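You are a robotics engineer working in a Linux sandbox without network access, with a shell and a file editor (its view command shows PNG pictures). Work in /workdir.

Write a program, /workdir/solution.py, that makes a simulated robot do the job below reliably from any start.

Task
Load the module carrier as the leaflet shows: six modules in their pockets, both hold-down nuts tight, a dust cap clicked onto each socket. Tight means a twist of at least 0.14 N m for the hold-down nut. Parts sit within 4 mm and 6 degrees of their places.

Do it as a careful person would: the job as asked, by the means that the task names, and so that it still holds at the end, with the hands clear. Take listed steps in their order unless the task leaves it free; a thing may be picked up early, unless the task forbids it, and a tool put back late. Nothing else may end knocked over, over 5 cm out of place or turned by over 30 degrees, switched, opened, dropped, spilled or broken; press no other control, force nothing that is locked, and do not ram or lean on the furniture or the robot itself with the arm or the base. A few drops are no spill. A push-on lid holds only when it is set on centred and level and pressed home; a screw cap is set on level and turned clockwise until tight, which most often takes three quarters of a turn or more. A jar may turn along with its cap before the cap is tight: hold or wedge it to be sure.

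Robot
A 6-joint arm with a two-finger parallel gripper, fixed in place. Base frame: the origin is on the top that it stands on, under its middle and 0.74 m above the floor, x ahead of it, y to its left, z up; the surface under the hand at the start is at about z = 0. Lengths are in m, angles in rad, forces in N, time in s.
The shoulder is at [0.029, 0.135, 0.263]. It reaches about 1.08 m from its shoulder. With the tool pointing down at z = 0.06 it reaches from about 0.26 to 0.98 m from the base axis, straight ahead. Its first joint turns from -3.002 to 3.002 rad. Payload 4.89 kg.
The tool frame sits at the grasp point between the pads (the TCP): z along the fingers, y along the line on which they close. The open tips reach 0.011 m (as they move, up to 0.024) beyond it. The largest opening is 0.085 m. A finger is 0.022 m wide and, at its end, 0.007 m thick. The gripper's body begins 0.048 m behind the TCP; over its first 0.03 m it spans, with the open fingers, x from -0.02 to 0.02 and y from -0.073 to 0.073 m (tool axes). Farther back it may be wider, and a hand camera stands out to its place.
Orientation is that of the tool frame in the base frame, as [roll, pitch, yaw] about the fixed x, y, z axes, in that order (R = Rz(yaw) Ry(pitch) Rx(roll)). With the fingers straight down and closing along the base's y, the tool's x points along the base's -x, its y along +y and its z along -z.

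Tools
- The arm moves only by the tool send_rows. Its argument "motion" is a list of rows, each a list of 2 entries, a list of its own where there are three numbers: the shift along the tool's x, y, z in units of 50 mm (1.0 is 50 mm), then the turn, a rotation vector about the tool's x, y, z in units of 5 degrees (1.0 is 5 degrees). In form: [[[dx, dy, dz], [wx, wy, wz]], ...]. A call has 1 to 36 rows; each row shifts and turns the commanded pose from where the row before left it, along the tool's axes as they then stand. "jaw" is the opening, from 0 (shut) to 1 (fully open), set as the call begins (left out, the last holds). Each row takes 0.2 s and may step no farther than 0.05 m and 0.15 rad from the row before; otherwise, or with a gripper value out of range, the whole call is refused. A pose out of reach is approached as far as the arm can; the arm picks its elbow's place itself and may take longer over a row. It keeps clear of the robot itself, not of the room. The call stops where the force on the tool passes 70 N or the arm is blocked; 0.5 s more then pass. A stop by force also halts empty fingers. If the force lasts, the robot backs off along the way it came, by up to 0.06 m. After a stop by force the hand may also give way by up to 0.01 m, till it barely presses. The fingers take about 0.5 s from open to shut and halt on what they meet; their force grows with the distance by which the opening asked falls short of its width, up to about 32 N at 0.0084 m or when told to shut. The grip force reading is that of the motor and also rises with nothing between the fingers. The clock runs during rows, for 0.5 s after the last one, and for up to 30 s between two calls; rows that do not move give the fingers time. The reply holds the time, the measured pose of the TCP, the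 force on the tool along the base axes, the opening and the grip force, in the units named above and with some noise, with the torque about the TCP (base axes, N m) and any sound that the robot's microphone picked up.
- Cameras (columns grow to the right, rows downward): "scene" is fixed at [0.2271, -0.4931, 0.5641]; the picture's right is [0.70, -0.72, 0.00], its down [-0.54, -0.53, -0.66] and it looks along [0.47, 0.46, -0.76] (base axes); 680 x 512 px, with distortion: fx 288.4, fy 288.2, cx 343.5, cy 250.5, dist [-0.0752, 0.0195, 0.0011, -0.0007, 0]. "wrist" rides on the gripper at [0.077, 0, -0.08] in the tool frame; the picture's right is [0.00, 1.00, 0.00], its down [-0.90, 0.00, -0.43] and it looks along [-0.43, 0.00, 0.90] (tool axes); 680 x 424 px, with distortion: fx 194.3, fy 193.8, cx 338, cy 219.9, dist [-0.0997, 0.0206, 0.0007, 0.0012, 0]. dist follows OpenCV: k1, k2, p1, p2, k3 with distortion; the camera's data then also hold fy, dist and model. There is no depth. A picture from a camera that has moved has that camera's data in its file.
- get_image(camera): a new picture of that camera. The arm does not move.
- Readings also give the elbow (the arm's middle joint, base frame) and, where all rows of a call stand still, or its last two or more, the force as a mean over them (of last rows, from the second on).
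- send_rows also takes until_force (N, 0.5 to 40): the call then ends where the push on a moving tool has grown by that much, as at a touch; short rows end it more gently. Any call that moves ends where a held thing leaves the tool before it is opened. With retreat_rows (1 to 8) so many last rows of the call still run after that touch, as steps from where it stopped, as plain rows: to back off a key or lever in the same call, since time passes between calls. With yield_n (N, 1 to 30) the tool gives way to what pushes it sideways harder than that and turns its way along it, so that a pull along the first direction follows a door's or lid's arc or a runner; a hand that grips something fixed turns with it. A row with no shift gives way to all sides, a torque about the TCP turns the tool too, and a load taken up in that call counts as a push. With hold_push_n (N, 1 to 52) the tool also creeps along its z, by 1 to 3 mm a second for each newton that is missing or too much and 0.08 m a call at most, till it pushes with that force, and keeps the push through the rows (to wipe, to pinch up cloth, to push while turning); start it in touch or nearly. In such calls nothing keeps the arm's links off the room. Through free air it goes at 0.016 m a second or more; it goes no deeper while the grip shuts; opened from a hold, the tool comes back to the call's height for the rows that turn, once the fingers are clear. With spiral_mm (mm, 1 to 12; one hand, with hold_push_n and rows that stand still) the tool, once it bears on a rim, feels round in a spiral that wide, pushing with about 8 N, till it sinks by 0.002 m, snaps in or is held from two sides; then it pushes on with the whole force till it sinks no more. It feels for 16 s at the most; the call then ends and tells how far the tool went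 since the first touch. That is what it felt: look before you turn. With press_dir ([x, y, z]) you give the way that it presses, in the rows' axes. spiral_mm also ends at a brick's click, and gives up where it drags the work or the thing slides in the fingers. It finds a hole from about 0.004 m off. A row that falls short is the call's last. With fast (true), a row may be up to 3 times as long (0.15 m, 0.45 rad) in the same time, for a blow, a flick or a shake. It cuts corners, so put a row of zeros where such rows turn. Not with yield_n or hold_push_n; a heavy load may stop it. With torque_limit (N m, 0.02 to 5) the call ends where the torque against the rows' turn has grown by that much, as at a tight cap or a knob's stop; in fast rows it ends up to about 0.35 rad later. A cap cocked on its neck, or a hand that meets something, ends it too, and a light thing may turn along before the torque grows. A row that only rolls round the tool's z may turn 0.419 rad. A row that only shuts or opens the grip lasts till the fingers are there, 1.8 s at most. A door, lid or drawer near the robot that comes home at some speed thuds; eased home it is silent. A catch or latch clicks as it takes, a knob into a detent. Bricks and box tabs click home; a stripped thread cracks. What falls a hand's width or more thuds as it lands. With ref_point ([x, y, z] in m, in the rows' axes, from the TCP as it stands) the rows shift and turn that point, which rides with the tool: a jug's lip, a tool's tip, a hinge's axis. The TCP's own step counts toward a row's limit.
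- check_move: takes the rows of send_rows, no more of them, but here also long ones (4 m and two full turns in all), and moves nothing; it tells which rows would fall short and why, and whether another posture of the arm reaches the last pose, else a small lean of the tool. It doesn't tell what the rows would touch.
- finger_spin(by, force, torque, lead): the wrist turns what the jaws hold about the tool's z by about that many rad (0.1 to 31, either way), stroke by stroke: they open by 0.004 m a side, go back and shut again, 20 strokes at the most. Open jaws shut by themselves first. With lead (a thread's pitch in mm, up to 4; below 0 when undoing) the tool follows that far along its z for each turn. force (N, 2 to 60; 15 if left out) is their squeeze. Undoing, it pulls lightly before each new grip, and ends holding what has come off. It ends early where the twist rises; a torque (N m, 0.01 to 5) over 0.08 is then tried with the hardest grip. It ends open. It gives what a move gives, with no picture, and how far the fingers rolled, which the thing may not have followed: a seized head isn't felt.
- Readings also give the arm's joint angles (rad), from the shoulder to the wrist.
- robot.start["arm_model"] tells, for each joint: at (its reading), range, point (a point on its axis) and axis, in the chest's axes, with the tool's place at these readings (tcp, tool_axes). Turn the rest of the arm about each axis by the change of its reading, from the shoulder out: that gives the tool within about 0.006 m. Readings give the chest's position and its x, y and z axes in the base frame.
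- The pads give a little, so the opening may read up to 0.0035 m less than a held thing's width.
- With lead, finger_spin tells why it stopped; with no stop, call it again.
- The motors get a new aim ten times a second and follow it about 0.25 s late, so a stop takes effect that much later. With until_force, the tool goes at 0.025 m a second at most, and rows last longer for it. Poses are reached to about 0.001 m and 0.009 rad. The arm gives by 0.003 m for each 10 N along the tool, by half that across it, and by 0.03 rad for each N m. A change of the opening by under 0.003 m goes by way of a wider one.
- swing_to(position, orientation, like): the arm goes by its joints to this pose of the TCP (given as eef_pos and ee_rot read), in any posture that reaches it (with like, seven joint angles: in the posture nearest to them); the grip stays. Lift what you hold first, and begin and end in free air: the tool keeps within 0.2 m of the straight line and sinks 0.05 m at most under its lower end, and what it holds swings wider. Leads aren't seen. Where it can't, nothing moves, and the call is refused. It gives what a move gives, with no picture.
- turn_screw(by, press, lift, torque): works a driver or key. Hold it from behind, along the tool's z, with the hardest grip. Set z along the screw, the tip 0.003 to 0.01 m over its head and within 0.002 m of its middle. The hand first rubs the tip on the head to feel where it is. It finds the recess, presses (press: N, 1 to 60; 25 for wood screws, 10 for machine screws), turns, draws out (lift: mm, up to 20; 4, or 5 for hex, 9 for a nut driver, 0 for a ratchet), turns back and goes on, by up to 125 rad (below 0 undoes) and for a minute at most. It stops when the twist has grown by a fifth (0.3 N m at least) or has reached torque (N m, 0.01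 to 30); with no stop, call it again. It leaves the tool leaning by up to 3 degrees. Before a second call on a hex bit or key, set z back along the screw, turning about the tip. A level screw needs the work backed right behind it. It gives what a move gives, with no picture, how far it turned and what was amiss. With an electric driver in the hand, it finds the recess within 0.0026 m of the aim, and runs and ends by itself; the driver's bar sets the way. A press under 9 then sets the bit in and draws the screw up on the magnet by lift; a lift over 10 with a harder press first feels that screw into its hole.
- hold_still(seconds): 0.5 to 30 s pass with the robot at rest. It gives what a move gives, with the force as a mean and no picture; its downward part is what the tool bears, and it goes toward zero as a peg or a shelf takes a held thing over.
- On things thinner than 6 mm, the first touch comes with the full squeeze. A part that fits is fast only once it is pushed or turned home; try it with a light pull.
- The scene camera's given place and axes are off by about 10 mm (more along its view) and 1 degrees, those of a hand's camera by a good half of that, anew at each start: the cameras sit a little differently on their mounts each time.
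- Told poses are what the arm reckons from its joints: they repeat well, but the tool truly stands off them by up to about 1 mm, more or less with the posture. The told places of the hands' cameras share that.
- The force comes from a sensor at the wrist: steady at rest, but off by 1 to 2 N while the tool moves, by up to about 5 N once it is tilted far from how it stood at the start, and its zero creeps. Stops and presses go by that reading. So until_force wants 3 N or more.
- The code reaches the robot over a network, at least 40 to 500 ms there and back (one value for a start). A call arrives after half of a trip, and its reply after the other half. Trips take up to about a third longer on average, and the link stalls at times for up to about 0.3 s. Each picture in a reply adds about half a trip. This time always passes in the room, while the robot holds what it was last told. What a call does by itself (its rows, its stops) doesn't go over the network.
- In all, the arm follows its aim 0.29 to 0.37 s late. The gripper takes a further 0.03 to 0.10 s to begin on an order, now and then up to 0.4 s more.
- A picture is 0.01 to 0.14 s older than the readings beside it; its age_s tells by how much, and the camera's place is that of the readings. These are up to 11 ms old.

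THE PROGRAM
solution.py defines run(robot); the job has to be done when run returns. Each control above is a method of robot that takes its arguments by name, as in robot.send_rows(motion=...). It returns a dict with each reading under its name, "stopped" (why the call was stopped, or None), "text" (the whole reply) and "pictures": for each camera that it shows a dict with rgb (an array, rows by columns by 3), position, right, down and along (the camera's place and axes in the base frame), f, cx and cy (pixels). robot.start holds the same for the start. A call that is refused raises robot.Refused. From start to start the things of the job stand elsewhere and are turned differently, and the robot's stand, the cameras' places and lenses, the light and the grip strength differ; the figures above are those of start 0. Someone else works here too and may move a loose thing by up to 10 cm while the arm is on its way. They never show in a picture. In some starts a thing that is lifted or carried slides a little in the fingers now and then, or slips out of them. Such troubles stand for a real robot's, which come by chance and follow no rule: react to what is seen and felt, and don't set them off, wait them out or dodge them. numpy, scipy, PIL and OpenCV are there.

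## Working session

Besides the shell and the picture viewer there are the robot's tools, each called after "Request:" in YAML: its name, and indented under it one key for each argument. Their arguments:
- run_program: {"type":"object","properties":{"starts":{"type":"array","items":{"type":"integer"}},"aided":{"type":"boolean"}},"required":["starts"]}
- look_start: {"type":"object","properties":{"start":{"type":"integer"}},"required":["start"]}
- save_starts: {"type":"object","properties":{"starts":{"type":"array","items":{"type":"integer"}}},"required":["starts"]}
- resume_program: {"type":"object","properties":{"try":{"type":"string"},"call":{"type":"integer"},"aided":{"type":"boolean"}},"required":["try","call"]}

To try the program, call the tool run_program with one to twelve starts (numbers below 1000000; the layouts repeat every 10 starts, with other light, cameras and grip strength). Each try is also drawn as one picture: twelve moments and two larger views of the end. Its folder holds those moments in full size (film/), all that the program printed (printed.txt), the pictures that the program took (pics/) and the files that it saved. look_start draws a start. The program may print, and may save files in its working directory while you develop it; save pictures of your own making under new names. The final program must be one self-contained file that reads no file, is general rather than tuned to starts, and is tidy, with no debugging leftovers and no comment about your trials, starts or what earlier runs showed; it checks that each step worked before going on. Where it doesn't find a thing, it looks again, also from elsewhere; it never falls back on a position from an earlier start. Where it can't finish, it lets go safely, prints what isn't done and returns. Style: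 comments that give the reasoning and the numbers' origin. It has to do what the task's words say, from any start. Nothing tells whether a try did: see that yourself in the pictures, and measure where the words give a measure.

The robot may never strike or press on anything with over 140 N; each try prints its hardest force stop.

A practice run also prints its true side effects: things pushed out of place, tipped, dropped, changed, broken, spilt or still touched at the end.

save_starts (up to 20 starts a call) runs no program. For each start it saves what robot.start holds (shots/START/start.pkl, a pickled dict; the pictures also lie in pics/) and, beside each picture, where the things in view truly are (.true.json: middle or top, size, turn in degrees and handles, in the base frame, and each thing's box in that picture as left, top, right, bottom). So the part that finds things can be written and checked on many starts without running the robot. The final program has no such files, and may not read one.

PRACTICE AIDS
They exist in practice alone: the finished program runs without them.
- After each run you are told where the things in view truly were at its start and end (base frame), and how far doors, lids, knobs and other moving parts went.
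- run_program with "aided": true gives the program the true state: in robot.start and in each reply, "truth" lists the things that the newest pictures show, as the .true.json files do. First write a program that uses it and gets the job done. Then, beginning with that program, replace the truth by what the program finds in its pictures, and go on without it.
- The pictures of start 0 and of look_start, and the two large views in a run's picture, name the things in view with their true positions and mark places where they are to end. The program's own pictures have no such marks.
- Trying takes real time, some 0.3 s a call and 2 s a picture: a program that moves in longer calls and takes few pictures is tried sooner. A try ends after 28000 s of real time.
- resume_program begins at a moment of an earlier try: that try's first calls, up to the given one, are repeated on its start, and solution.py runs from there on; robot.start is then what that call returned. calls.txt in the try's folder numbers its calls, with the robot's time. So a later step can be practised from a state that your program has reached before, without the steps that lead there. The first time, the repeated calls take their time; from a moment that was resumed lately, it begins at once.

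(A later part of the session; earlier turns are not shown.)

```bash
cd /workdir; cat src/p8_job.py; cat src/p5_grips.py
```

```text
# ----------------------------------------------------------------- the job

TWIST = 0.24  # N m: the 0.14 that is asked, and a margin for the wrist sensor and side forces
LAST_STROKE = 0.6  # rad: a nut goes from loose to tight within 25 degrees
TRIES = 10  # for each step of the leaflet


class Held:
    """A part in the fingers; pose is in the tool frame, width the reading when it was gripped."""

    def __init__(self, model, grip, pose, width):
        self.model, self.grip, self.pose, self.width = model, grip, pose, width

    def points(self):
        return apply(self.pose, self.model.point[::4])


class Job:
    def __init__(self, robot):
        self.arm = Arm(robot)
        self.scene = Scene(self.arm)
        self.planner = Planner(self.arm, self.scene)
        self.held = None

    def go(self, pose, opening=None):
        load = self.held.points() if self.held else ()
        self.arm.travel(pose, self.scene.tall, self.scene.low(), load, opening)

    def holding(self):
        return self.held is not None and self.arm.opening > self.held.width - 3 * MM

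    # Picking up

    def approach(self, place):
        """Stand over a part that a fresh picture shows where it was expected."""
        arm, scene = self.arm, self.scene
        for looks in range(7):
            if not any(part.model is place.model for part in scene.loose):
                scene.survey([place.model])
            plan = self.planner.plan(place)
            above = plan.tool @ APPROACH
            if looks and arm.near(above, 0.02, 0.2) and abs(arm.opening - plan.grip.opening) < 4 * MM:
                return plan
            self.go(above, plan.grip.opening)
            scene.notice(scene.picture(), plan.part.middle[:2], 0.16)
        raise Trouble(f"the {place.model.name} does not stay put")

    def reach_down(self, tool):
        """Bring the open fingers round a part."""
        self.arm.move(tool @ shift(0, 0, -0.04))
        if self.arm.feel(tool, 7):
            raise Trouble("the fingers met something on their way down")
        if not self.arm.near(tool, 3 * MM, 0.04):
            raise Trouble("the arm fell short of the part")

    def lift(self):
        """Up to the carrying height; under the stand's plate there is room for less."""
        arm, held = self.arm, self.held
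        balls = hand_balls(arm.opening, held.points())
        rises = [rise for rise in (CARRY_HEIGHT - held.model.lowest(arm.tool @ held.pose), 0.03, 0.012)
                 if fits([shift(0, 0, rise) @ arm.tool], balls, self.scene.tall, [TABLE])]
        arm.rise(max(rises + [4 * MM]))

    def take(self, plan):
        arm, scene, part, grip = self.arm, self.scene, plan.part, plan.grip
        self.reach_down(plan.tool)
        arm.pinch(grip.width)
        # The pads give, so the opening reads up to 3.5 mm under the width.
        if not -4.5 * MM < arm.opening - grip.width < 2.5 * MM:
            raise Trouble(f"the fingers missed the {part.model.name}")
        # The pads have centred the part and turned it square to them.
        view = scene.picture()
        guess = arm.tool @ inv(grip.tool)
        guess, spread = (guess, FREE) if part.fallen else (level(guess), LYING)
        spread = np.where(np.r_[grip.pinch, 0, 0, 1], (0.3 * MM,) * 3 + (0.005,) * 3, spread)
        pose, score = best_fit(view, part.model, round_about(guess, 3 * MM), spread, scene.leaflet)
        if score < FOUND:
            raise Trouble(f"the {part.model.name} does not show between the fingers")
        scene.loose.remove(part)
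        self.held = Held(part.model, grip, inv(arm.tool) @ pose, arm.opening)
        self.lift()

    def rearrange(self, plan):
        """Drag, park or tip a part. The grip need not be exact, as the part is found anew."""
        arm, part = self.arm, plan.part
        self.reach_down(plan.tool)
        arm.pinch(plan.grip.width)
        if arm.opening < plan.grip.width - 3 * MM:
            # Taken askew, it turns square to the pads, and is narrower then.
            arm.rise(tip_reach(0.02) - tip_reach(arm.opening))
            arm.jaws(0)
        if arm.opening < 3 * MM:
            raise Trouble(f"the fingers missed the {part.model.name}")
        self.scene.loose.remove(part)
        self.held = Held(part.model, plan.grip, inv(arm.tool) @ part.pose, arm.opening)
        if plan.action == "drag":
            arm.feel(plan.goal @ inv(plan.tool) @ arm.tool, 12)
            self.let_go()
        else:
            self.lift()
            self.set_down(plan.goal)
        self.find_dropped(part.model, (plan.goal @ inv(plan.tool) @ part.pose)[:2, 3])

    # Putting down

    def check_hold(self, view):
        """Measure the part in the fingers. It can slide down between the pads,
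        and a module's weight can make it sag about their line."""
        held, tool, screens = self.held, self.arm.tool, self.scene.leaflet
        if not self.holding():
            raise Trouble(f"the {held.model.name} slipped out of the fingers")
        pose = tool @ held.pose
        slides = [shift(0, 0, -slide * MM) for slide in (0, 4, 8, 12)]
        seen, score = best_fit(view, held.model, [slide @ pose for slide in slides], SLID, screens)
        if held.model is MODULE and score < 0.75:
            pinch = held.grip.pinch
            spread = np.r_[np.where(pinch, 0.5 * MM, 8 * MM), np.where(pinch, 0.2, 0.01)]
            guesses = [slide @ tool @ turn(EY * sag * DEG) @ held.pose
                       for sag in (0, 8, -8, 16, -16) for slide in slides]
            sagged, better = best_fit(view, MODULE, guesses, spread, screens)
            if better > score + 0.1:
                seen, score = sagged, better
        if score < FOUND:
            raise Trouble(f"the {held.model.name} does not show between the fingers")
        # Light and background shift these fits by a millimetre or so.
        change = offset(pose, seen)
        if np.linalg.norm(change[:3]) > 2 * MM or np.linalg.norm(change[3:]) > 1.2 * DEG:
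            held.pose = inv(tool) @ seen

    def hover(self, goal, mouth, aim):
        """Bring the held part to just above the mouth of a goal; aim measures the goal anew."""
        arm, held = self.arm, self.held
        for _ in range(6):
            if apart(arm.tool @ held.pose, goal) > 0.02:
                self.go(shift(0, 0, CARRY_HEIGHT - goal[2, 3]) @ goal @ inv(held.pose))
            view = self.scene.picture()
            self.check_hold(view)
            goal = aim(view, placed(held.model.solids, arm.tool @ held.pose))
            above = shift(0, 0, mouth + 6 * MM) @ goal @ inv(held.pose)
            if arm.near(above, 2 * MM, 1.5 * DEG):
                return goal
            if not fits([above], hand_balls(arm.opening), self.scene.tall, self.scene.low(goal)):
                raise Trouble(f"the {held.model.name} hangs too crooked to be put in")
            if apart(arm.tool @ held.pose, goal) <= 0.02:
                # First across, then down, so that it stays clear of its neighbours.
                across = shift(0, 0, max(0, self.short_of(goal) - mouth - 6 * MM)) @ above
                arm.follow(arm.line(across, 0.02) + arm.line(above, 0.02, across))
        raise Trouble(f"the {held.model.name} does not hang still")

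    def short_of(self, goal):
        return (self.arm.tool @ self.held.pose - goal)[2, 3]

    def lower(self, goal, mouth):
        """Set the held part down by touch."""
        arm, tool = self.arm, goal @ inv(self.held.pose)
        arm.move(shift(0, 0, mouth + 3 * MM) @ tool)
        arm.feel(shift(0, 0, -3 * MM) @ tool, 5)
        if not self.holding():
            raise Trouble(f"the {self.held.model.name} slipped out of the fingers")

    def let_go(self):
        opening, self.held = self.held.grip.opening, None
        self.arm.jaws(opening)
        self.arm.move(self.arm.tool @ APPROACH, 0.015)

    def set_down(self, tool):
        """Put the held part on the table, which it meets about at this tool pose,
        or sooner if it has slid or sagged."""
        self.go(shift(0, 0, CARRY_HEIGHT) @ tool)
        self.arm.move(shift(0, 0, 0.025) @ tool)
        self.arm.feel(shift(0, 0, -5 * MM) @ tool, 4)
        self.let_go()

    def coax(self, goal, model):
        """A cap or nut has under 1 mm of play. A firmer push clicks a cap home,
        also over its chamfer; what still bears on the rim is felt round for the fit."""
        arm = self.arm
        if model is CAP:
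            arm.feel(shift(0, 0, -12 * MM) @ arm.tool, 10)
        if self.short_of(goal) > 3 * MM and not arm.clicked:
            arm.send([STILL] * 3, hold_push_n=10, spiral_mm=3, press_dir=(-arm.tool[2, :3]).tolist())

    def put(self, place, same):
        arm, scene = self.arm, self.scene
        for _ in range(3):
            goal = self.hover(place.pose(scene.carrier) @ same, place.mouth,
                              lambda view, screens: scene.aim(view, place, screens) @ same)
            arm.clicked = False
            self.lower(goal, place.mouth)
            if place.model is not MODULE:
                self.coax(goal, place.model)
            if self.short_of(goal) < 3 * MM or arm.clicked:
                place.filled, place.fastened = True, arm.clicked
                return self.let_go()
            arm.rise(max(place.mouth + 12 * MM - self.short_of(goal), 6 * MM), 0.01)
        raise Trouble(f"{place.name} does not go in")

    # Fastening

    def stand_over(self, place, choices, opening):
        """Go over a filled place for one of the grips; gives the tool pose, freshly measured."""
        seat = place.pose(self.scene.carrier)
        options = [(grip.cost + abs(stance(seat @ grip.tool)[5]), grip) for grip in choices]
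        for grip, in cheapest(options):
            if self.planner.clear([seat @ grip.tool, seat @ grip.tool @ APPROACH], grip, []):
                self.go(seat @ grip.tool @ APPROACH, opening)
                return self.scene.aim(self.scene.picture(), place) @ grip.tool
        raise Trouble(f"{place.name} is out of reach")

    def strokes(self, place, way, torque):
        """Turn a nut down (way 1) or up (-1) for nine turns at most: its thread has under seven.
        After each stroke, with the nut still in the grip, gives the height that it should
        have by then, and for how many strokes running the twist has risen to torque."""
        arm, grip = self.arm, SPINS[0]
        tool = self.stand_over(place, SPINS, grip.opening)
        back, ahead = (self.planner.room_to_roll(tool, grip, side) for side in (-way, way))
        if abs(ahead - back) < LAST_STROKE:
            raise Trouble(f"there is no room to turn {place.name}")
        self.reach_down(tool)
        first = height = place.seat[2, 3] - CARRIER_TOP
        stops = 0
        while abs(height - first) < 18 * np.pi * LEAD:
            # The fingers find the stud's axis better than the camera. The hand stays where they
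            # lead it and gives way as it turns, or it would drag the loose carrier about.
            rise = np.clip(height, 0, NUT_START) - first
            start = shift(*(arm.tool - tool)[:2, 3], rise) @ tool @ turn(EZ * back)
            arm.follow(Postures(stepped([stance(arm.tool), stance(start)])[1:]).tools)
            arm.pinch(grip.width)
            if arm.opening < grip.width - 4.5 * MM:
                raise Trouble(f"the fingers missed {place.name}")
            if stops:
                # The arm overshoots a stop and comes back, which loosens a nut; less so when slow.
                ending = arm.roll(way * LAST_STROKE, 0.02, torque_limit=torque)
            else:
                ending = arm.roll(ahead - back, 0.13, torque_limit=torque, yield_n=2)
            if ending and "torque" not in ending:
                raise Trouble(f"{place.name} did not turn: {ending}")
            height -= (ahead - back) * LEAD
            stops = stops + 1 if ending else 0
            yield height, stops
            arm.jaws(grip.opening)

    def tighten(self, place):
        """A nut is tight when the twist has risen, and does so again in a fresh grip."""
        tight = any(stops == 2 for _, stops in self.strokes(place, 1, TWIST))
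        self.open_up(0.08)
        self.confirm(place)
        if not tight or place.seat[2, 3] > CARRIER_TOP + NUT_START / 2:
            raise Trouble(f"{place.name} is not tight")

    def take_off(self, place):
        """Undo a nut and lay it on the table. It is pulled at the end of a stroke,
        as a new grip can turn it back into its thread."""
        arm, grip = self.arm, SPINS[0]
        place.done = False
        self.scene.look_at(place.pose(self.scene.carrier)[:2, 3], 0.1)
        self.confirm(place)
        if not any(height > NUT_START + 1 * MM and not arm.feel(shift(0, 0, place.mouth) @ arm.tool, 4)
                   for height, _ in self.strokes(place, -1, 2 * TWIST)):
            raise Trouble(f"{place.name} does not come off")
        self.held = Held(NUT, grip, inv(grip.tool), arm.opening)
        self.lift()
        place.filled, place.seat = False, level(place.seat, CARRIER_TOP + NUT_START)
        self.set_aside()
        self.find_dropped(NUT, arm.tool[:2, 3])

    def press(self, place):
        """Press a cap that has not clicked home with the shut fingertips on its rib."""
        tips = grips((0, 0), CAP_RIB[1][2], [(0, 0, 0), (180, 0, 0)])
        tool = self.stand_over(place, [grip for grip in tips if abs(grip.lean) < UPRIGHT], 1 * MM)
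        self.arm.move(shift(0, 0, 15 * MM) @ tool)
        self.arm.feel(shift(0, 0, -12 * MM) @ tool, 20)
        self.arm.move(tool @ APPROACH, 0.015)
        self.confirm(place)

    def confirm(self, place):
        """Look whether the part sits in its place; if not, it counts as dropped."""
        scene = self.scene
        view = scene.picture()
        scene.aim(view, place)
        pose = scene.seated(view, place, least=SURE)
        if pose is None:
            view = scene.look_at(place.pose(scene.carrier)[:2, 3], 0.1, wrap(stance(self.arm.tool)[5] + 1.5))
            scene.aim(view, place)
            pose = scene.seated(view, place)
        if pose is None:
            place.filled = place.fastened = False
            scene.dropped.add(place.model)
            raise Trouble(f"{place.name} does not show in its place")
        if place.model is NUT:
            place.seat = shift(0, 0, (pose - place.pose(scene.carrier))[2, 3]) @ place.seat

    # The steps, and what to do when one fails

    def fill(self, place):
        for _ in range(6):
            plan = self.approach(place)
            self.planner.tried[plan.grip] += 1
            if plan.action == "put":
                self.take(plan)
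                return self.put(place, plan.goal)
            self.rearrange(plan)
        raise Trouble(f"no {place.model.name} could be brought into a good grip")

    def step(self, place):
        if not place.filled:
            # A module that has left its pocket cannot get back in under the nuts' flanges.
            for stud in self.scene.places:
                if place.model is MODULE and stud.model is NUT and stud.filled:
                    self.take_off(stud)
            self.fill(place)
        self.confirm(place)
        if place.model is NUT:
            self.tighten(place)
        elif place.model is CAP and not place.fastened:
            self.press(place)
        place.done = True
        self.planner.tried.clear()

    def find_dropped(self, model, spot):
        """Look for a part that left the fingers about there, from up to four sides."""
        scene = self.scene
        scene.dropped.add(model)
        roll = stance(self.arm.tool)[5]
        for turns in (0, 1, 0.5, 1.5):
            with contextlib.suppress(Trouble):
                scene.notice(scene.look_at(spot, 0.12, wrap(roll + turns * np.pi)), spot, 0.2)
            if not scene.lacking(model):
                return

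    def set_aside(self):
        """Put what the fingers hold down on a free spot of the table, or failing that right below."""
        arm, held = self.arm, self.held
        goal = self.planner.parking(Part(held.model, arm.tool @ held.pose), held.grip, GRIPS[held.model])
        if goal is not None:
            with contextlib.suppress(Trouble):
                self.set_down(goal @ inv(held.pose))
        if self.holding():
            arm.feel(shift(0, 0, -arm.tool[2, 3]) @ arm.tool, 4)
            self.let_go()

    def open_up(self, height):
        """Free the fingers from whatever they touch, and back off if they are lower than that."""
        arm = self.arm
        arm.jaws(min(arm.opening + FINGER_PLAY, FULL_OPENING))
        if arm.tool[2, 3] < height:
            arm.move(arm.tool @ APPROACH, 0.015)

    def recover(self, place):
        """After a trouble: empty the hand, back off, and see how things lie now."""
        arm, scene = self.arm, self.scene
        arm.send([STILL] * 3)
        dropped = self.held is not None
        if self.holding():
            self.set_aside()
        # With the arm's lag and that of the stop, a move ends some three rows after a slip.
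        self.held, spot = None, arm.trail[-4:][0][:2, 3]
        self.open_up(0.08)
        seat = place.pose(scene.carrier)
        if dropped and apart(arm.tool, seat) < 0.1:
            # It may have fallen right into its place.
            view = scene.look_at(seat[:2, 3], 0.1)
            scene.aim(view, place)
            place.filled = scene.seated(view, place) is not None
        if not place.filled and (dropped or scene.lacking(place.model)):
            self.find_dropped(place.model, spot)
        elif not place.filled:
            scene.notice(scene.look_at(spot, 0.15), spot, 0.2)

    def review(self):
        """Look over the whole carrier; a step whose part does not show is taken up again."""
        scene = self.scene
        view = scene.look_at(scene.carrier[:2, 3], 0.14)
        scene.track_carrier(view)
        for place in scene.places:
            place.done = place.done and scene.seated(view, place, least=SURE) is not None

    def finish(self, places):
        """Always work at the first of these places that is not done, and review them at the end."""
        place, troubled, reviewed = places[0], False, False
        while not (reviewed and all(other.done for other in places)):
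            try:
                if troubled:
                    self.recover(place)
                    troubled = False
                    if place.model is not MODULE:
                        self.review()  # the cause may lie in an earlier step
                # Modules that are in doubt go first: one that is out may lie over another's pocket.
                place = min((other for other in places if not other.done), default=place,
                            key=lambda other: not (other.model is MODULE and other.filled))
                if place.done:
                    self.review()
                    reviewed = True
                else:
                    self.step(place)
            except Trouble as trouble:
                print(f"{place.name}: {trouble}")
                troubled, reviewed = True, False
                place.troubles += 1
                if place.troubles == TRIES:
                    raise Trouble(f"{place.name} was given up") from trouble

    def do(self):
        """Follow the leaflet: the modules, the nuts, the caps. The work is reviewed
        before each nut goes over it, before the caps, and at the end."""
        scene = self.scene
        scene.get_bearings()
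        scene.survey([MODULE, NUT, CAP])
        for count in (*range(len(POCKETS), len(POCKETS) + len(STUDS) + 1), len(scene.places)):
            self.finish(scene.places[:count])

    def withdraw(self):
        """Leave nothing in the fingers, and the hand clear above the work."""
        if self.holding():
            self.set_aside()
        self.open_up(0.16)


def run(robot):
    job = Job(robot)
    try:
        job.do()
        print("The carrier is loaded.")
    except Trouble as trouble:
        left = [place.name for place in job.scene.places if not place.done]
        print(f"Stopped, as {trouble}. Not done: {', '.join(left) if job.scene.places else 'everything'}.")
    try:
        job.withdraw()
    except Trouble as trouble:
        print(f"The hand is not clear: {trouble}")


# ------------------------------------------------------------------- grips

DOWN = turn(EX * np.pi)
FINGER_PLAY = 12 * MM  # the jaws open this much wider than the part
UPRIGHT = 31 * DEG  # a part goes into its place only in a grip that leans less
LEANS = np.array([0, 8, -8, 15, -15, 22, -22, 30, -30, 38, 45, 52, 60]) * DEG


class Grip:
    """A pinch on two opposite faces of a part; tool is the hand in the part's frame.

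    The hand may lean about the line on which it closes (above zero: camera
    on top). The fingers' lowest corner stays at the height floor, and moves
    from the side of the face to its middle as the lean nears 45 degrees.
    """

    def __init__(self, middle, floor, heading, width, lean, cost):
        corner = np.copysign(11 * MM, -lean)
        self.tool = (flat(*middle, heading, floor) @ shift(corner * np.cos(2 * lean), 0, 0) @ DOWN
                     @ turn(EY * lean) @ shift(-corner, 0, -tip_reach(width)))
        self.width, self.lean = width, lean
        self.opening = min(width + FINGER_PLAY, FULL_OPENING)
        self.cost = cost + abs(lean) / (10 * DEG) * (1 if lean > 0 else 1.2)
        self.pinch = np.abs(self.tool[:3, 1]) > 0.99  # the part's axis along which the pads close


def grips(middle, floor, faces):
    return [Grip(middle, floor * MM, heading * DEG, width * MM, lean, cost)
            for heading, width, cost in faces for lean in LEANS]


def all_round(width, cost):
    return [(heading, width, cost) for heading in range(0, 360, 30)]


# A module is held by its socket, with the tips above the components: best by
# the socket's ends, with the camera over the board. A cap is held by its ends
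# or sides, and a nut by its hub, above the flange.
GRIPS = {
    MODULE: grips(SOCKET[:2, 3], 17.5, [(-90, 46, 0), (90, 46, 3), (0, 16, 3.5), (180, 16, 4)]),
    CAP: grips((0, 0), 1.5, [(90, 51.6, 0), (-90, 51.6, 0), (0, 21.6, 1.5), (180, 21.6, 1.5)]),
    NUT: grips((0, 0), 6.5, all_round(27, 0))}
# A nut's height on its thread is seen to 2 mm, so the tips that spin it keep 4 mm above its flange.
SPINS = [grip for grip in grips((0, 0), 8.5, all_round(27, 0)) if grip.lean == 0]
STROKE = 4.4  # the roll that fits into the rows of one call, which then has one zero for its torque
# Rougher pinches are enough to drag a part into reach: askew on the socket or
# the cap, across the module's board, or on its coil.
DRAGS = {
    MODULE: (grips((26 * MM, -19 * MM), 1.5, [(0, 73, 0), (180, 73, 0)])
             + grips(SOCKET[:2, 3], 17.5, all_round(49, 1))
             + grips((-26 * MM, -26 * MM), 11.8, all_round(19, 4))),
    CAP: grips((0, 0), 1.5, all_round(56, 3)),
    NUT: grips((0, 0), 1.5, all_round(48, 3))}
# Turns about the upright that leave a part the same.
SAME = {MODULE: [np.eye(4)], CAP: [np.eye(4), turn(EZ * np.pi)],
        NUT: [turn(EZ * k * 30 * DEG) for k in range(12)]}
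```

View /workdir/runs/036_start124/film.png

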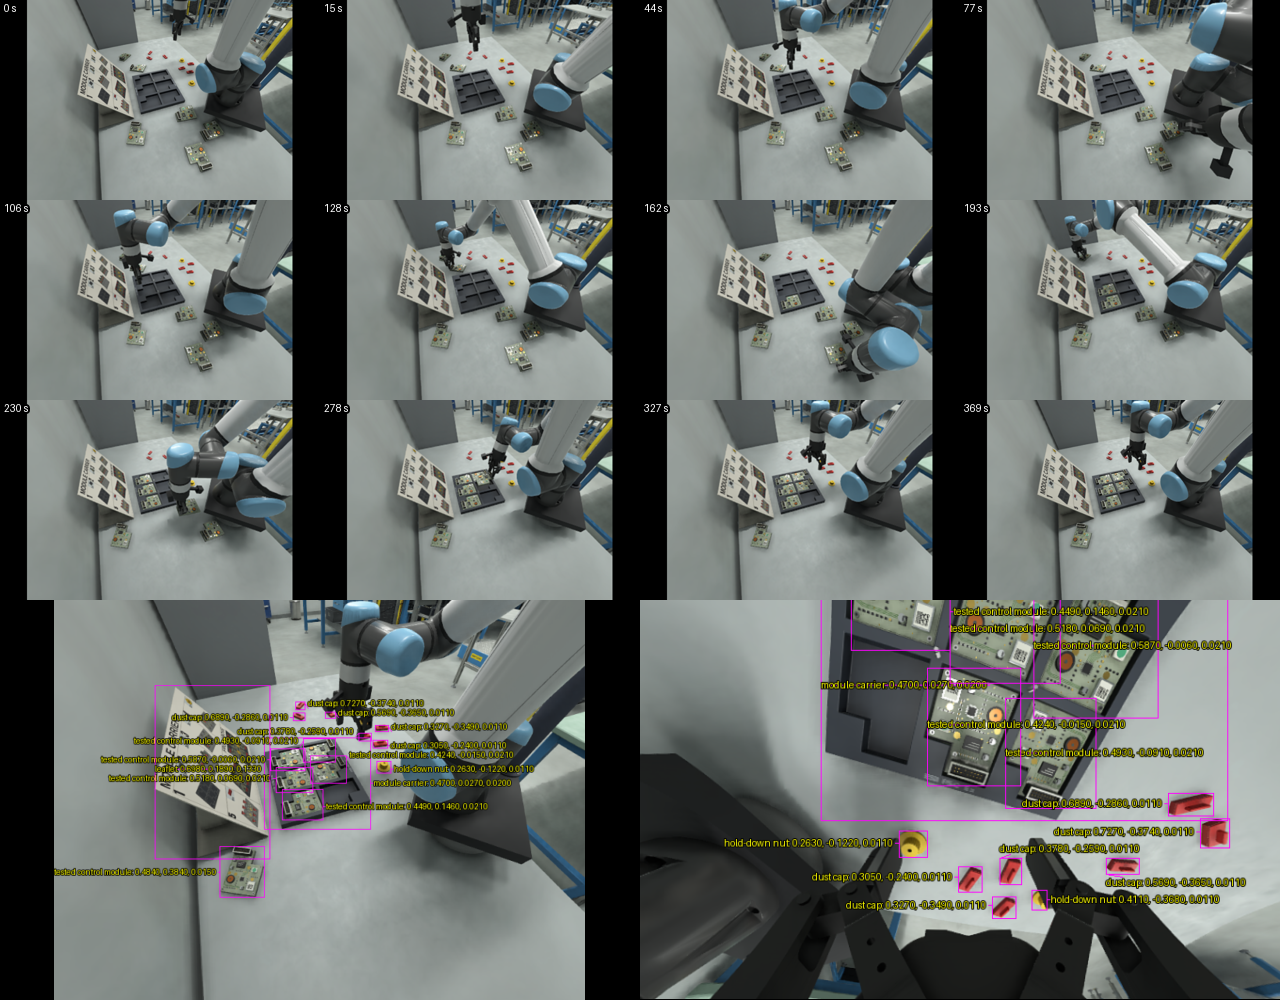

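```bash
cd /workdir; head -40 runs/036_start124/log.txt; cat src/p4_arm.py; grep -n "LEAFLET\|WALL\|STAND" src/p2_models.py
```

```text
  5    8 p3 find_carrier (0.4674 0.0309 0.0000 y132.4 t0.0) 1.00 
  7   15 p4 find_leaflet (0.7024 0.2073 0.0000 y-46.5 t0.0) views 4 [4.5s]
  7   15 p4 stand_leaflet (0.7024 0.2073 0.0000 y-46.5 t0.0) 
 16   44 p8 calibrate [-2.6  2.3 -5.6 -1.6 -5.8  1. ] (0.4704 0.0274 0.0000 y132.2 t0.0)  
 16   44 p8 stand_leaflet (0.6991 0.1954 0.0000 y-48.0 t0.0) 
 16   44 p8 notice n [1.6s]
 16   44 p8 notice cccmmn [2.7s]
 16   44 p8 notice cccmmn [2.5s]
 16   44 p8 notice cccmmmn [3.2s]
 19   72 p10 notice cccmmmmmmn [3.8s]
 23   87 p11 notice cccmmmmmmmn [2.4s]
 25   95 p12 notice ccccccmmmmmmmnn [2.1s]
 25   95 p12 survey m(0.705 -0.124) n(0.411 -0.367) n(0.263 -0.121) c(0.570 -0.364) c(0.689 -0.285) c(0.378 -0.258) c(0.306 -0.239) c(0.327 -0.349) m(0.919 -0.214) c(0.725 -0.372) m(0.118 0.329) m(0.237 0.134) m(0.087 0.178) m(0.422 0.343) m(0.403 0.390) [15.6s]
 25   95 p12 plan put module (0.4033 0.3905 0.0000 y112.3 t0.0) w46 lean0 h90   
 28  112 p13 notice ccccccmmmmmmnn 
 28  112 p13 plan put module (0.7053 -0.1240 0.0000 y-78.2 t0.0) w46 lean0 h90   
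 30  121 p14 notice ccccccmmmmmmnn 
 30  121 p14 plan put module (0.7061 -0.1229 0.0000 y-78.2 t0.0) w46 lean0 h90   
 35  133 p15 take held-nominal [-0.2 -0.9  0.1 -0.1 -0.3  0.1] 0.92 op 0.0461 
 37  137 p16 check_hold ['0.92', '0.93'] held-nominal [-0.2 -0.9  0.1 -0.1 -0.3  0.1]  
 37  137 p16 track_carrier (0.4701 0.0278 0.0002 y-47.8 t0.0) 1.00 
 39  140 p17 check_hold ['1.00', '0.91'] held-nominal [-0.2 -0.9  0.1 -0.1 -0.3  0.1]  
 39  140 p17 track_carrier (0.4701 0.0275 0.0005 y-47.9 t0.0) 1.00 
 41  144 p17    stop stopped in row 6: the force on the tool changed by as much a  [-0.4, -0.7, 0.7]
 41  144 p17 lower short -0.9 xy [-0.   0.  -0.9 -0.   0.1 -0.1] 
 44  148 p18 track_carrier (0.4706 0.0274 0.0006 y-47.8 t0.0) 1.00 
 44  148 p18 seated module 1 True [ 0.3  0.2 -0.9 -0.  -0.  -0.3] 0.98  
 44  148 p18 step ======== module 1 fastened False [2.6s]
 44  148 p18 plan put module (0.1181 0.3293 0.0000 y37.6 t0.0) w46 lean0 h90   
 46  153 p19 notice ccccccmmmmmnn 
 46  153 p19 plan put module (0.1180 0.3293 0.0000 y37.6 t0.0) w46 lean0 h90   
 51  165 p20 take held-nominal [-0.1  0.  -0.4 -0.3 -0.2  0.2] 0.92 op 0.0461 
 53  170 p21 check_hold ['0.92', '0.91'] held-nominal [-0.1  0.  -0.4 -0.3 -0.2  0.2]  
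 53  170 p21 track_carrier (0.4705 0.0276 0.0004 y-47.8 t0.0) 1.00 
 55  173 p22 check_hold ['1.00', '0.96'] held-nominal [-0.1  0.  -0.4 -0.3 -0.2  0.2]  
 55  173 p22 track_carrier (0.4702 0.0274 0.0005 y-47.8 t0.0) 0.99 
 57  177 p22    stop stopped in row 6: the force on the tool changed by as much a  [-1.1, -0.5, 1.4]
 57  177 p22 lower short -0.9 xy [ 0.7  0.3 -0.9  0.   0.1  0.1] 
 60  181 p23 track_carrier (0.4703 0.0275 0.0003 y-47.8 t0.1) 1.00 
 60  181 p23 seated module 2 True [ 1.   0.6 -0.5 -0.  -0.  -0.2] 0.99  


# --------------------------------------------------------------------- arm

# Link lengths, from the arm_model that the robot tells.
SHOULDER = np.array([0.06, 0, 0.263])
UPPER_ARM, FOREARM, WRIST_SIDE, WRIST_LINK, HAND_LENGTH = 0.425, 0.392, 0.134, 0.1, 0.242
FULL_OPENING = 0.085
APPROACH = shift(0, 0, -0.07)  # from so far back a part fills the middle of the picture
STILL = [[0, 0, 0], [0, 0, 0]]


def stance(pose):
    """A tool pose as (first joint, radius, height, wrist pitch, swing, roll).

    Straight lines in these terms sweep round the base and never take the
    last joint through its dead zone.
    """
    x, _, z, tcp = pose[:3].T
    wrist = tcp - HAND_LENGTH * z - SHOULDER
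    first = np.arctan2(wrist[1], wrist[0]) - np.arcsin(min(WRIST_SIDE / np.hypot(*wrist[:2]), 1))
    out = np.array([np.cos(first), np.sin(first), 0])
    side = np.cross(EZ, out)
    link = unit(np.cross(z, side))
    return np.array([first, (tcp - SHOULDER) @ out, tcp[2], np.arctan2(-link[2], link @ out),
                     np.arccos(z @ side), np.arctan2(-x @ np.cross(z, link), -x @ link)])


class Postures:
    """The arm at a list of stances: tool poses, joint angles and link balls."""

    def __init__(self, stances):
        first, radius, height, pitch, swing, roll = np.array(stances).T[..., None]
        out = np.cos(first) * EX + np.sin(first) * EY
        side = np.cross(EZ, out)
        link = out * np.cos(pitch) - EZ * np.sin(pitch)
        z = np.cross(side, link) * np.sin(swing) + side * np.cos(swing)
        x = -link * np.cos(roll) - np.cross(z, link) * np.sin(roll)
        tcp = (SHOULDER * (1, 1, 0) + out * radius + EZ * height
               + side * (WRIST_SIDE + HAND_LENGTH * np.cos(swing)))
        self.tools = np.tile(np.eye(4), (len(tcp), 1, 1))
        self.tools[:, :3] = np.stack([x, np.cross(z, x), z, tcp], -1)

        wrist = tcp - HAND_LENGTH * z
        end = wrist - WRIST_LINK * link - WRIST_SIDE * side
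        ahead, up = ((end - SHOULDER) * out).sum(1, keepdims=True), end[:, 2:] - SHOULDER[2]
        bend = np.arccos(np.clip((ahead ** 2 + up ** 2 - UPPER_ARM ** 2 - FOREARM ** 2)
                                 / (2 * UPPER_ARM * FOREARM), -1, 1))
        lean = np.arctan2(ahead, up) - np.arctan2(FOREARM * np.sin(bend),
                                                  UPPER_ARM + FOREARM * np.cos(bend))
        elbow = SHOULDER + UPPER_ARM * (out * np.sin(lean) + EZ * np.cos(lean))
        self.joints = np.hstack([first, lean, bend, lean + bend - pitch, swing, roll])

        def tube(a, b, radius, count):
            return [np.c_[a + (b - a) * s, np.full(len(tcp), radius)]
                    for s in np.linspace(0, 1, count)]

        self.inner = np.stack(tube(SHOULDER + 0 * side, SHOULDER + 0.14 * side, 0.062, 3)
                              + tube(SHOULDER + 0.138 * side, elbow + 0.138 * side, 0.058, 8), 1)
        self.fore = np.stack(tube(elbow, elbow, 0.062, 1) + tube(elbow, end, 0.042, 9), 1)
        self.outer = np.stack(tube(end, end + WRIST_SIDE * side, 0.045, 3)
                              + tube(wrist - 0.015 * z, wrist + 0.1 * z, 0.045, 3), 1)


# Joint limits, drawn in from the told ranges: the upper arm leans back no
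# farther than the stand reaches, the elbow stays off full stretch, and it
# folds only so far that the wrist clears the upper arm, as check_move has it.
JOINTS_LOW = np.array([-2.9, -0.3, 0.22, -1.05, 0.35, -3.02])
JOINTS_HIGH = np.array([2.9, 1.9, 2.785, 4.65, 2.8, 3.02])
# The loaded carrier is the highest of the low things; travel stays above it.
LOW_THINGS = Solid((-2000, -2000, -100), (2000, 2000, 52))
TABLE = Solid((-2000, -2000, -100), (2000, 2000, 0))
TRAVEL_MARGINS = np.array([12, 10, 8, 5, 3]) * MM  # the room asked for, try by try
GUARDED = 30 * MM  # nearer than this to the robot's body, its own guard is asked too


def hand_balls(opening, load=()):
    """Balls (x, y, z, radius) in the tool frame that cover palm, camera,
    fingers and the points of a load."""
    w, tip = opening / 2 / MM, tip_reach(opening) / MM
    balls = [(0, 0, -72, 28), (0, 0, -108, 39), (85, 0, -92, 25), (50, 0, -118, 15),
             (-55, 0, -115, 25)]
    for s in (1, -1):
        balls += [(x, s * (w + 3.7), tip - 3.7 - back, 3.7)
                  for x in (-7.3, 0, 7.3) for back in (0, 8, 16, 24, 32)]
        balls += [(0, s * (w + 8), tip - 14, 7), (0, s * (w + 8), tip - 26, 7),
                  (0, s * (w + 12), tip - 48, 16), (0, s * (44 + w / 4), -64, 18)]
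    return np.array([*(np.array(balls) * MM), *((*point, 0) for point in load)])


def gaps(stances, balls, tall, low):
    """Room to spare at each stance, below zero where there is none. Gives three
    tables: for the joints, for the robot's own body, and for each other solid."""
    arm = Postures(stances)
    centres = balls[:, :3] @ arm.tools[:, :3, :3].transpose(0, 2, 1) + arm.tools[:, None, :3, 3]
    hand = np.dstack([centres, np.tile(balls[:, 3], (len(centres), 1))])
    moving = np.hstack([hand, arm.outer, arm.fore])
    links = np.hstack([arm.inner, arm.fore])

    def gap(solid, these):
        return (solid.distance(these[..., :3]) - these[..., 3]).min(1)

    between = (np.linalg.norm(hand[:, :, None, :3] - links[:, None, :, :3], axis=-1)
               - hand[:, :, None, 3] - links[:, None, :, 3])
    fold = (JOINTS_HIGH[2] - arm.joints[:, 2]) * FOREARM  # between the wrist and the upper arm
    body = [between.min((1, 2)) - 12 * MM, fold, gap(POLE, links)] + [gap(s, moving) for s in STAND]
    # Tall things are known only to a centimetre or so.
    others = [gap(s, moving) - 15 * MM for s in tall] + [gap(s, hand) for s in low]
    joints = np.minimum(arm.joints - JOINTS_LOW, JOINTS_HIGH - arm.joints)
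    return joints, np.array(body).T, np.array(others).T


def fits(poses, balls, tall, low):
    joints, body, others = gaps([stance(pose) for pose in poses], balls, tall, low)
    return joints.min() > 0 and body.min() > 3 * MM and others.min() > 0.4 * MM


def find_way(start, goal, back, clear):
    """Stances from start to goal with clear legs between them, or None.

    The search (A*) sets out from start, or from the stance back behind it. It
    changes one term at a time, to its value at either end or to a handy one;
    needless corners are then left out.
    """
    handy = [[(start[0] + goal[0]) / 2], [start[1] + 0.04, start[1] + 0.09, 0.3, 0.42, 0.56, 0.72],
             [0.1, 0.13, 0.17, 0.24, 0.33], [0], [np.pi / 2], []]
    weights = np.array([0.6, 1, 2, 0.25, 0.25, 0.1])  # about the hand's path for a unit of each
    queue, seen = [(0, 0, [start]), (1, 0.1, [start, back])], set()
    while queue and len(seen) < 300:
        _, cost, way = heapq.heappop(queue)
        here = way[-1]
        if here in seen or (len(way) > 1 and not clear(way[-2], here)):
            continue
        seen.add(here)
        if clear(here, goal):
            way.append(goal)
            for k in range(len(way) - 2, 0, -1):
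                if clear(way[k - 1], way[k + 1]):
                    del way[k]
            return way
        for k in range(6):
            for value in [start[k], goal[k]] + handy[k]:
                there = (*here[:k], value, *here[k + 1:])
                spent = cost + weights[k] * abs(value - here[k]) + 0.02
                left = np.abs(np.subtract(there, goal)) @ weights
                heapq.heappush(queue, (spent + left, spent, way + [there]))
    return None


def strides(a, b):
    """Lengths and angles of the steps from poses a to poses b."""
    cosines = ((a[..., :3, :3] * b[..., :3, :3]).sum((-1, -2)) - 1) / 2
    return np.linalg.norm((b - a)[..., :3, 3], axis=-1), np.arccos(np.clip(cosines, -1, 1))


def stepped(way, step=0.036, angle=0.13):
    """Stances along a way, a row apart. Each corner comes twice, so that the
    lagging arm does not cut it."""
    stances = [way[0]]
    for a, b in zip(way, way[1:]):
        tools = Postures(np.linspace(a, b, 21)).tools
        lengths, angles = strides(tools[:-1], tools[1:])
        count = int(np.ceil(20 * max(lengths.max() / step, angles.max() / angle) - 1e-3))
        stances += [*np.linspace(a, b, count + 1)[1:], b]
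    return np.array(stances)


class Arm:
    """Turns poses into rows and keeps the newest readings."""

    def __init__(self, robot):
        self.robot = robot
        self.clicked = False
        self.read(robot.start)
        self.trail = [self.tool]  # the poses of the last free move, as far as it got

    def read(self, reply):
        self.tool = frame(Rotation.from_euler("xyz", reply["ee_rot"]).as_matrix(), reply["eef_pos"])
        self.opening = float(np.clip(reply["opening"], 0, FULL_OPENING))
        self.clicked |= any(word in str(reply.get("heard")) for word in ("snap", "click"))
        return reply

    def call(self, control, **arguments):
        try:
            return getattr(self.robot, control)(**arguments)
        except self.robot.Refused as refusal:
            raise Trouble(f"{control} was refused: {refusal}") from refusal

    def rows(self, poses):
        """The robot rounds each row's shift to 0.1 mm, so the next row has to make up for that."""
        rows, here = [], self.tool
        for pose in poses:
            step = offset(here, pose)
            step[:3] = step[:3].round(4)
            here = here @ nudge(step)
            rows.append([(step[:3] / 0.05).tolist(), (step[3:] / (5 * DEG)).tolist()])
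        return rows

    def send(self, rows, opening=None, **options):
        if opening is not None:
            options["jaw"] = min(opening / FULL_OPENING, 1.0)
        for first in range(0, len(rows), 36):
            reply = self.read(self.call("send_rows", motion=rows[first:first + 36], **options))
            if reply["stopped"]:
                break
        return reply

    def line(self, goal, step, start=None):
        """Poses on the straight way to goal."""
        start = self.tool if start is None else start
        whole = offset(start, goal)
        count = int(max(np.linalg.norm(whole[:3]) / step, np.linalg.norm(whole[3:]) / 0.08)) + 1
        return [start @ nudge(whole * (k + 1) / count) for k in range(count)]

    def near(self, goal, length, angle):
        miss = offset(self.tool, goal)
        return np.linalg.norm(miss[:3]) < length and np.linalg.norm(miss[3:]) < angle

    def follow(self, poses, opening=None):
        """A free move; the still rows let the arm settle before the next picture."""
        reply = self.send(self.rows(poses) + [STILL] * 2, opening)
        self.trail = poses[:1 + np.argmin([apart(pose, self.tool) for pose in poses])]
        if reply["stopped"] or not self.near(poses[-1], 6 * MM, 0.04):
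            raise Trouble(f"a move ended early ({reply['stopped']})")

    def move(self, goal, step=0.025):
        self.follow(self.line(goal, step))

    def rise(self, height, step=0.015):
        self.move(shift(0, 0, height) @ self.tool, step)

    def feel(self, goal, force):
        """Go slowly toward goal until something pushes back; tells if it did."""
        return bool(self.send(self.rows(self.line(goal, 4 * MM)), until_force=force)["stopped"])

    def roll(self, angle, pace, **options):
        """Turn about the tool's own axis, by up to pace a row; tells why it stopped, if it did."""
        count = int(np.ceil(abs(angle) / pace))
        return self.send([[[0, 0, 0], [0, 0, angle / count / (5 * DEG)]]] * count, **options)["stopped"]

    def jaws(self, opening):
        self.send([STILL], opening)

    def pinch(self, width):
        """Grip with full force, which comes 8.4 mm short of a part's width. Told to shut,
        fingers that find nothing would swing their tips into the table."""
        self.jaws(max(width - 10 * MM, 0))

    def allows(self, stances):
        """Whether the robot's own guard against meeting itself lets a way pass."""
        picks = np.unique(np.linspace(1, len(stances) - 1, 36).round().astype(int))
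        poses = Postures(stances[picks]).tools
        return "would fall short" not in self.call("check_move", motion=self.rows(poses))

    def reaches(self, pose, balls):
        """Close to the robot's body its guard has the last word on a pose."""
        goal = stance(pose)
        if gaps([goal], balls, [], [TABLE])[1].min() > GUARDED:
            return True
        start = stance(self.tool)
        middle = [np.array([c[0], 0.55, 0.25, 0, np.pi / 2, c[5]]) for c in (start, goal)]
        return self.allows(stepped([start, *middle, stance(pose @ shift(0, 0, -0.1)), goal]))

    def travel(self, goal, tall, low, load=(), opening=None):
        """Go to a pose by a short way that is clear."""
        balls = np.vstack([hand_balls(self.opening, load), hand_balls(opening or self.opening)])
        ends = np.array([self.tool, goal])
        low = [s for s in low if s.distance(ends[:, :3, 3]).min() < 0.2] + [TABLE, LOW_THINGS]
        start, finish, back = (tuple(stance(pose)) for pose in (*ends, self.tool @ APPROACH))
        end_joints, *tables = gaps([start, finish], balls, tall, low)
        end_gaps, refused = np.hstack(tables), set()

        def clear(margin, a, b):
            # No gap may be tighter than the margin or than at the ends. Only near the
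            # ends, where the things are freshly seen, may the way run low.
            stances = stepped([a, b], 0.018)
            joints, *tables = gaps(stances, balls, tall, low)
            lengths, angles = strides(Postures(stances).tools[:, None], ends)
            need = np.tile(end_gaps.min(0), (len(stances), 1))
            need[:, -1] = (end_gaps[:, -1] + np.maximum(lengths + 0.08 * angles - 0.1, 0)).min(1)
            return ((a, b) not in refused
                    and (np.hstack(tables) > np.minimum(need, margin) - 1 * MM).all()
                    and (joints > np.minimum(end_joints.min(0), 0) - 0.01).all())

        for margin in TRAVEL_MARGINS:
            way = find_way(start, finish, back, functools.partial(clear, margin))
            if way is None:
                continue
            stances = stepped(way)
            tight = [leg for leg in zip(way, way[1:])
                     if gaps(stepped(leg), balls, [], low)[1].min() < GUARDED]
            if not tight or self.allows(stances):
                return self.follow(Postures(stances[1:]).tools, opening)
            refused.update(tight)
        raise Trouble("no clear way to the next pose")
171:LEAFLET_SOLIDS = [Solid((-210, 0, -6), (210, 60, 0), pose=SHEET),
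174:LEAFLET_LOOKS = pattern(14, 203, 140, [
180:WALL = Solid((-2000, 210, 0), (2000, 700, 1500))  # the room ends behind the leaflet's prop
185:STAND = [Solid((-120, -220, 70), (150, 132, 100)), cylinder(100, 0, 70, 15, 0),
```

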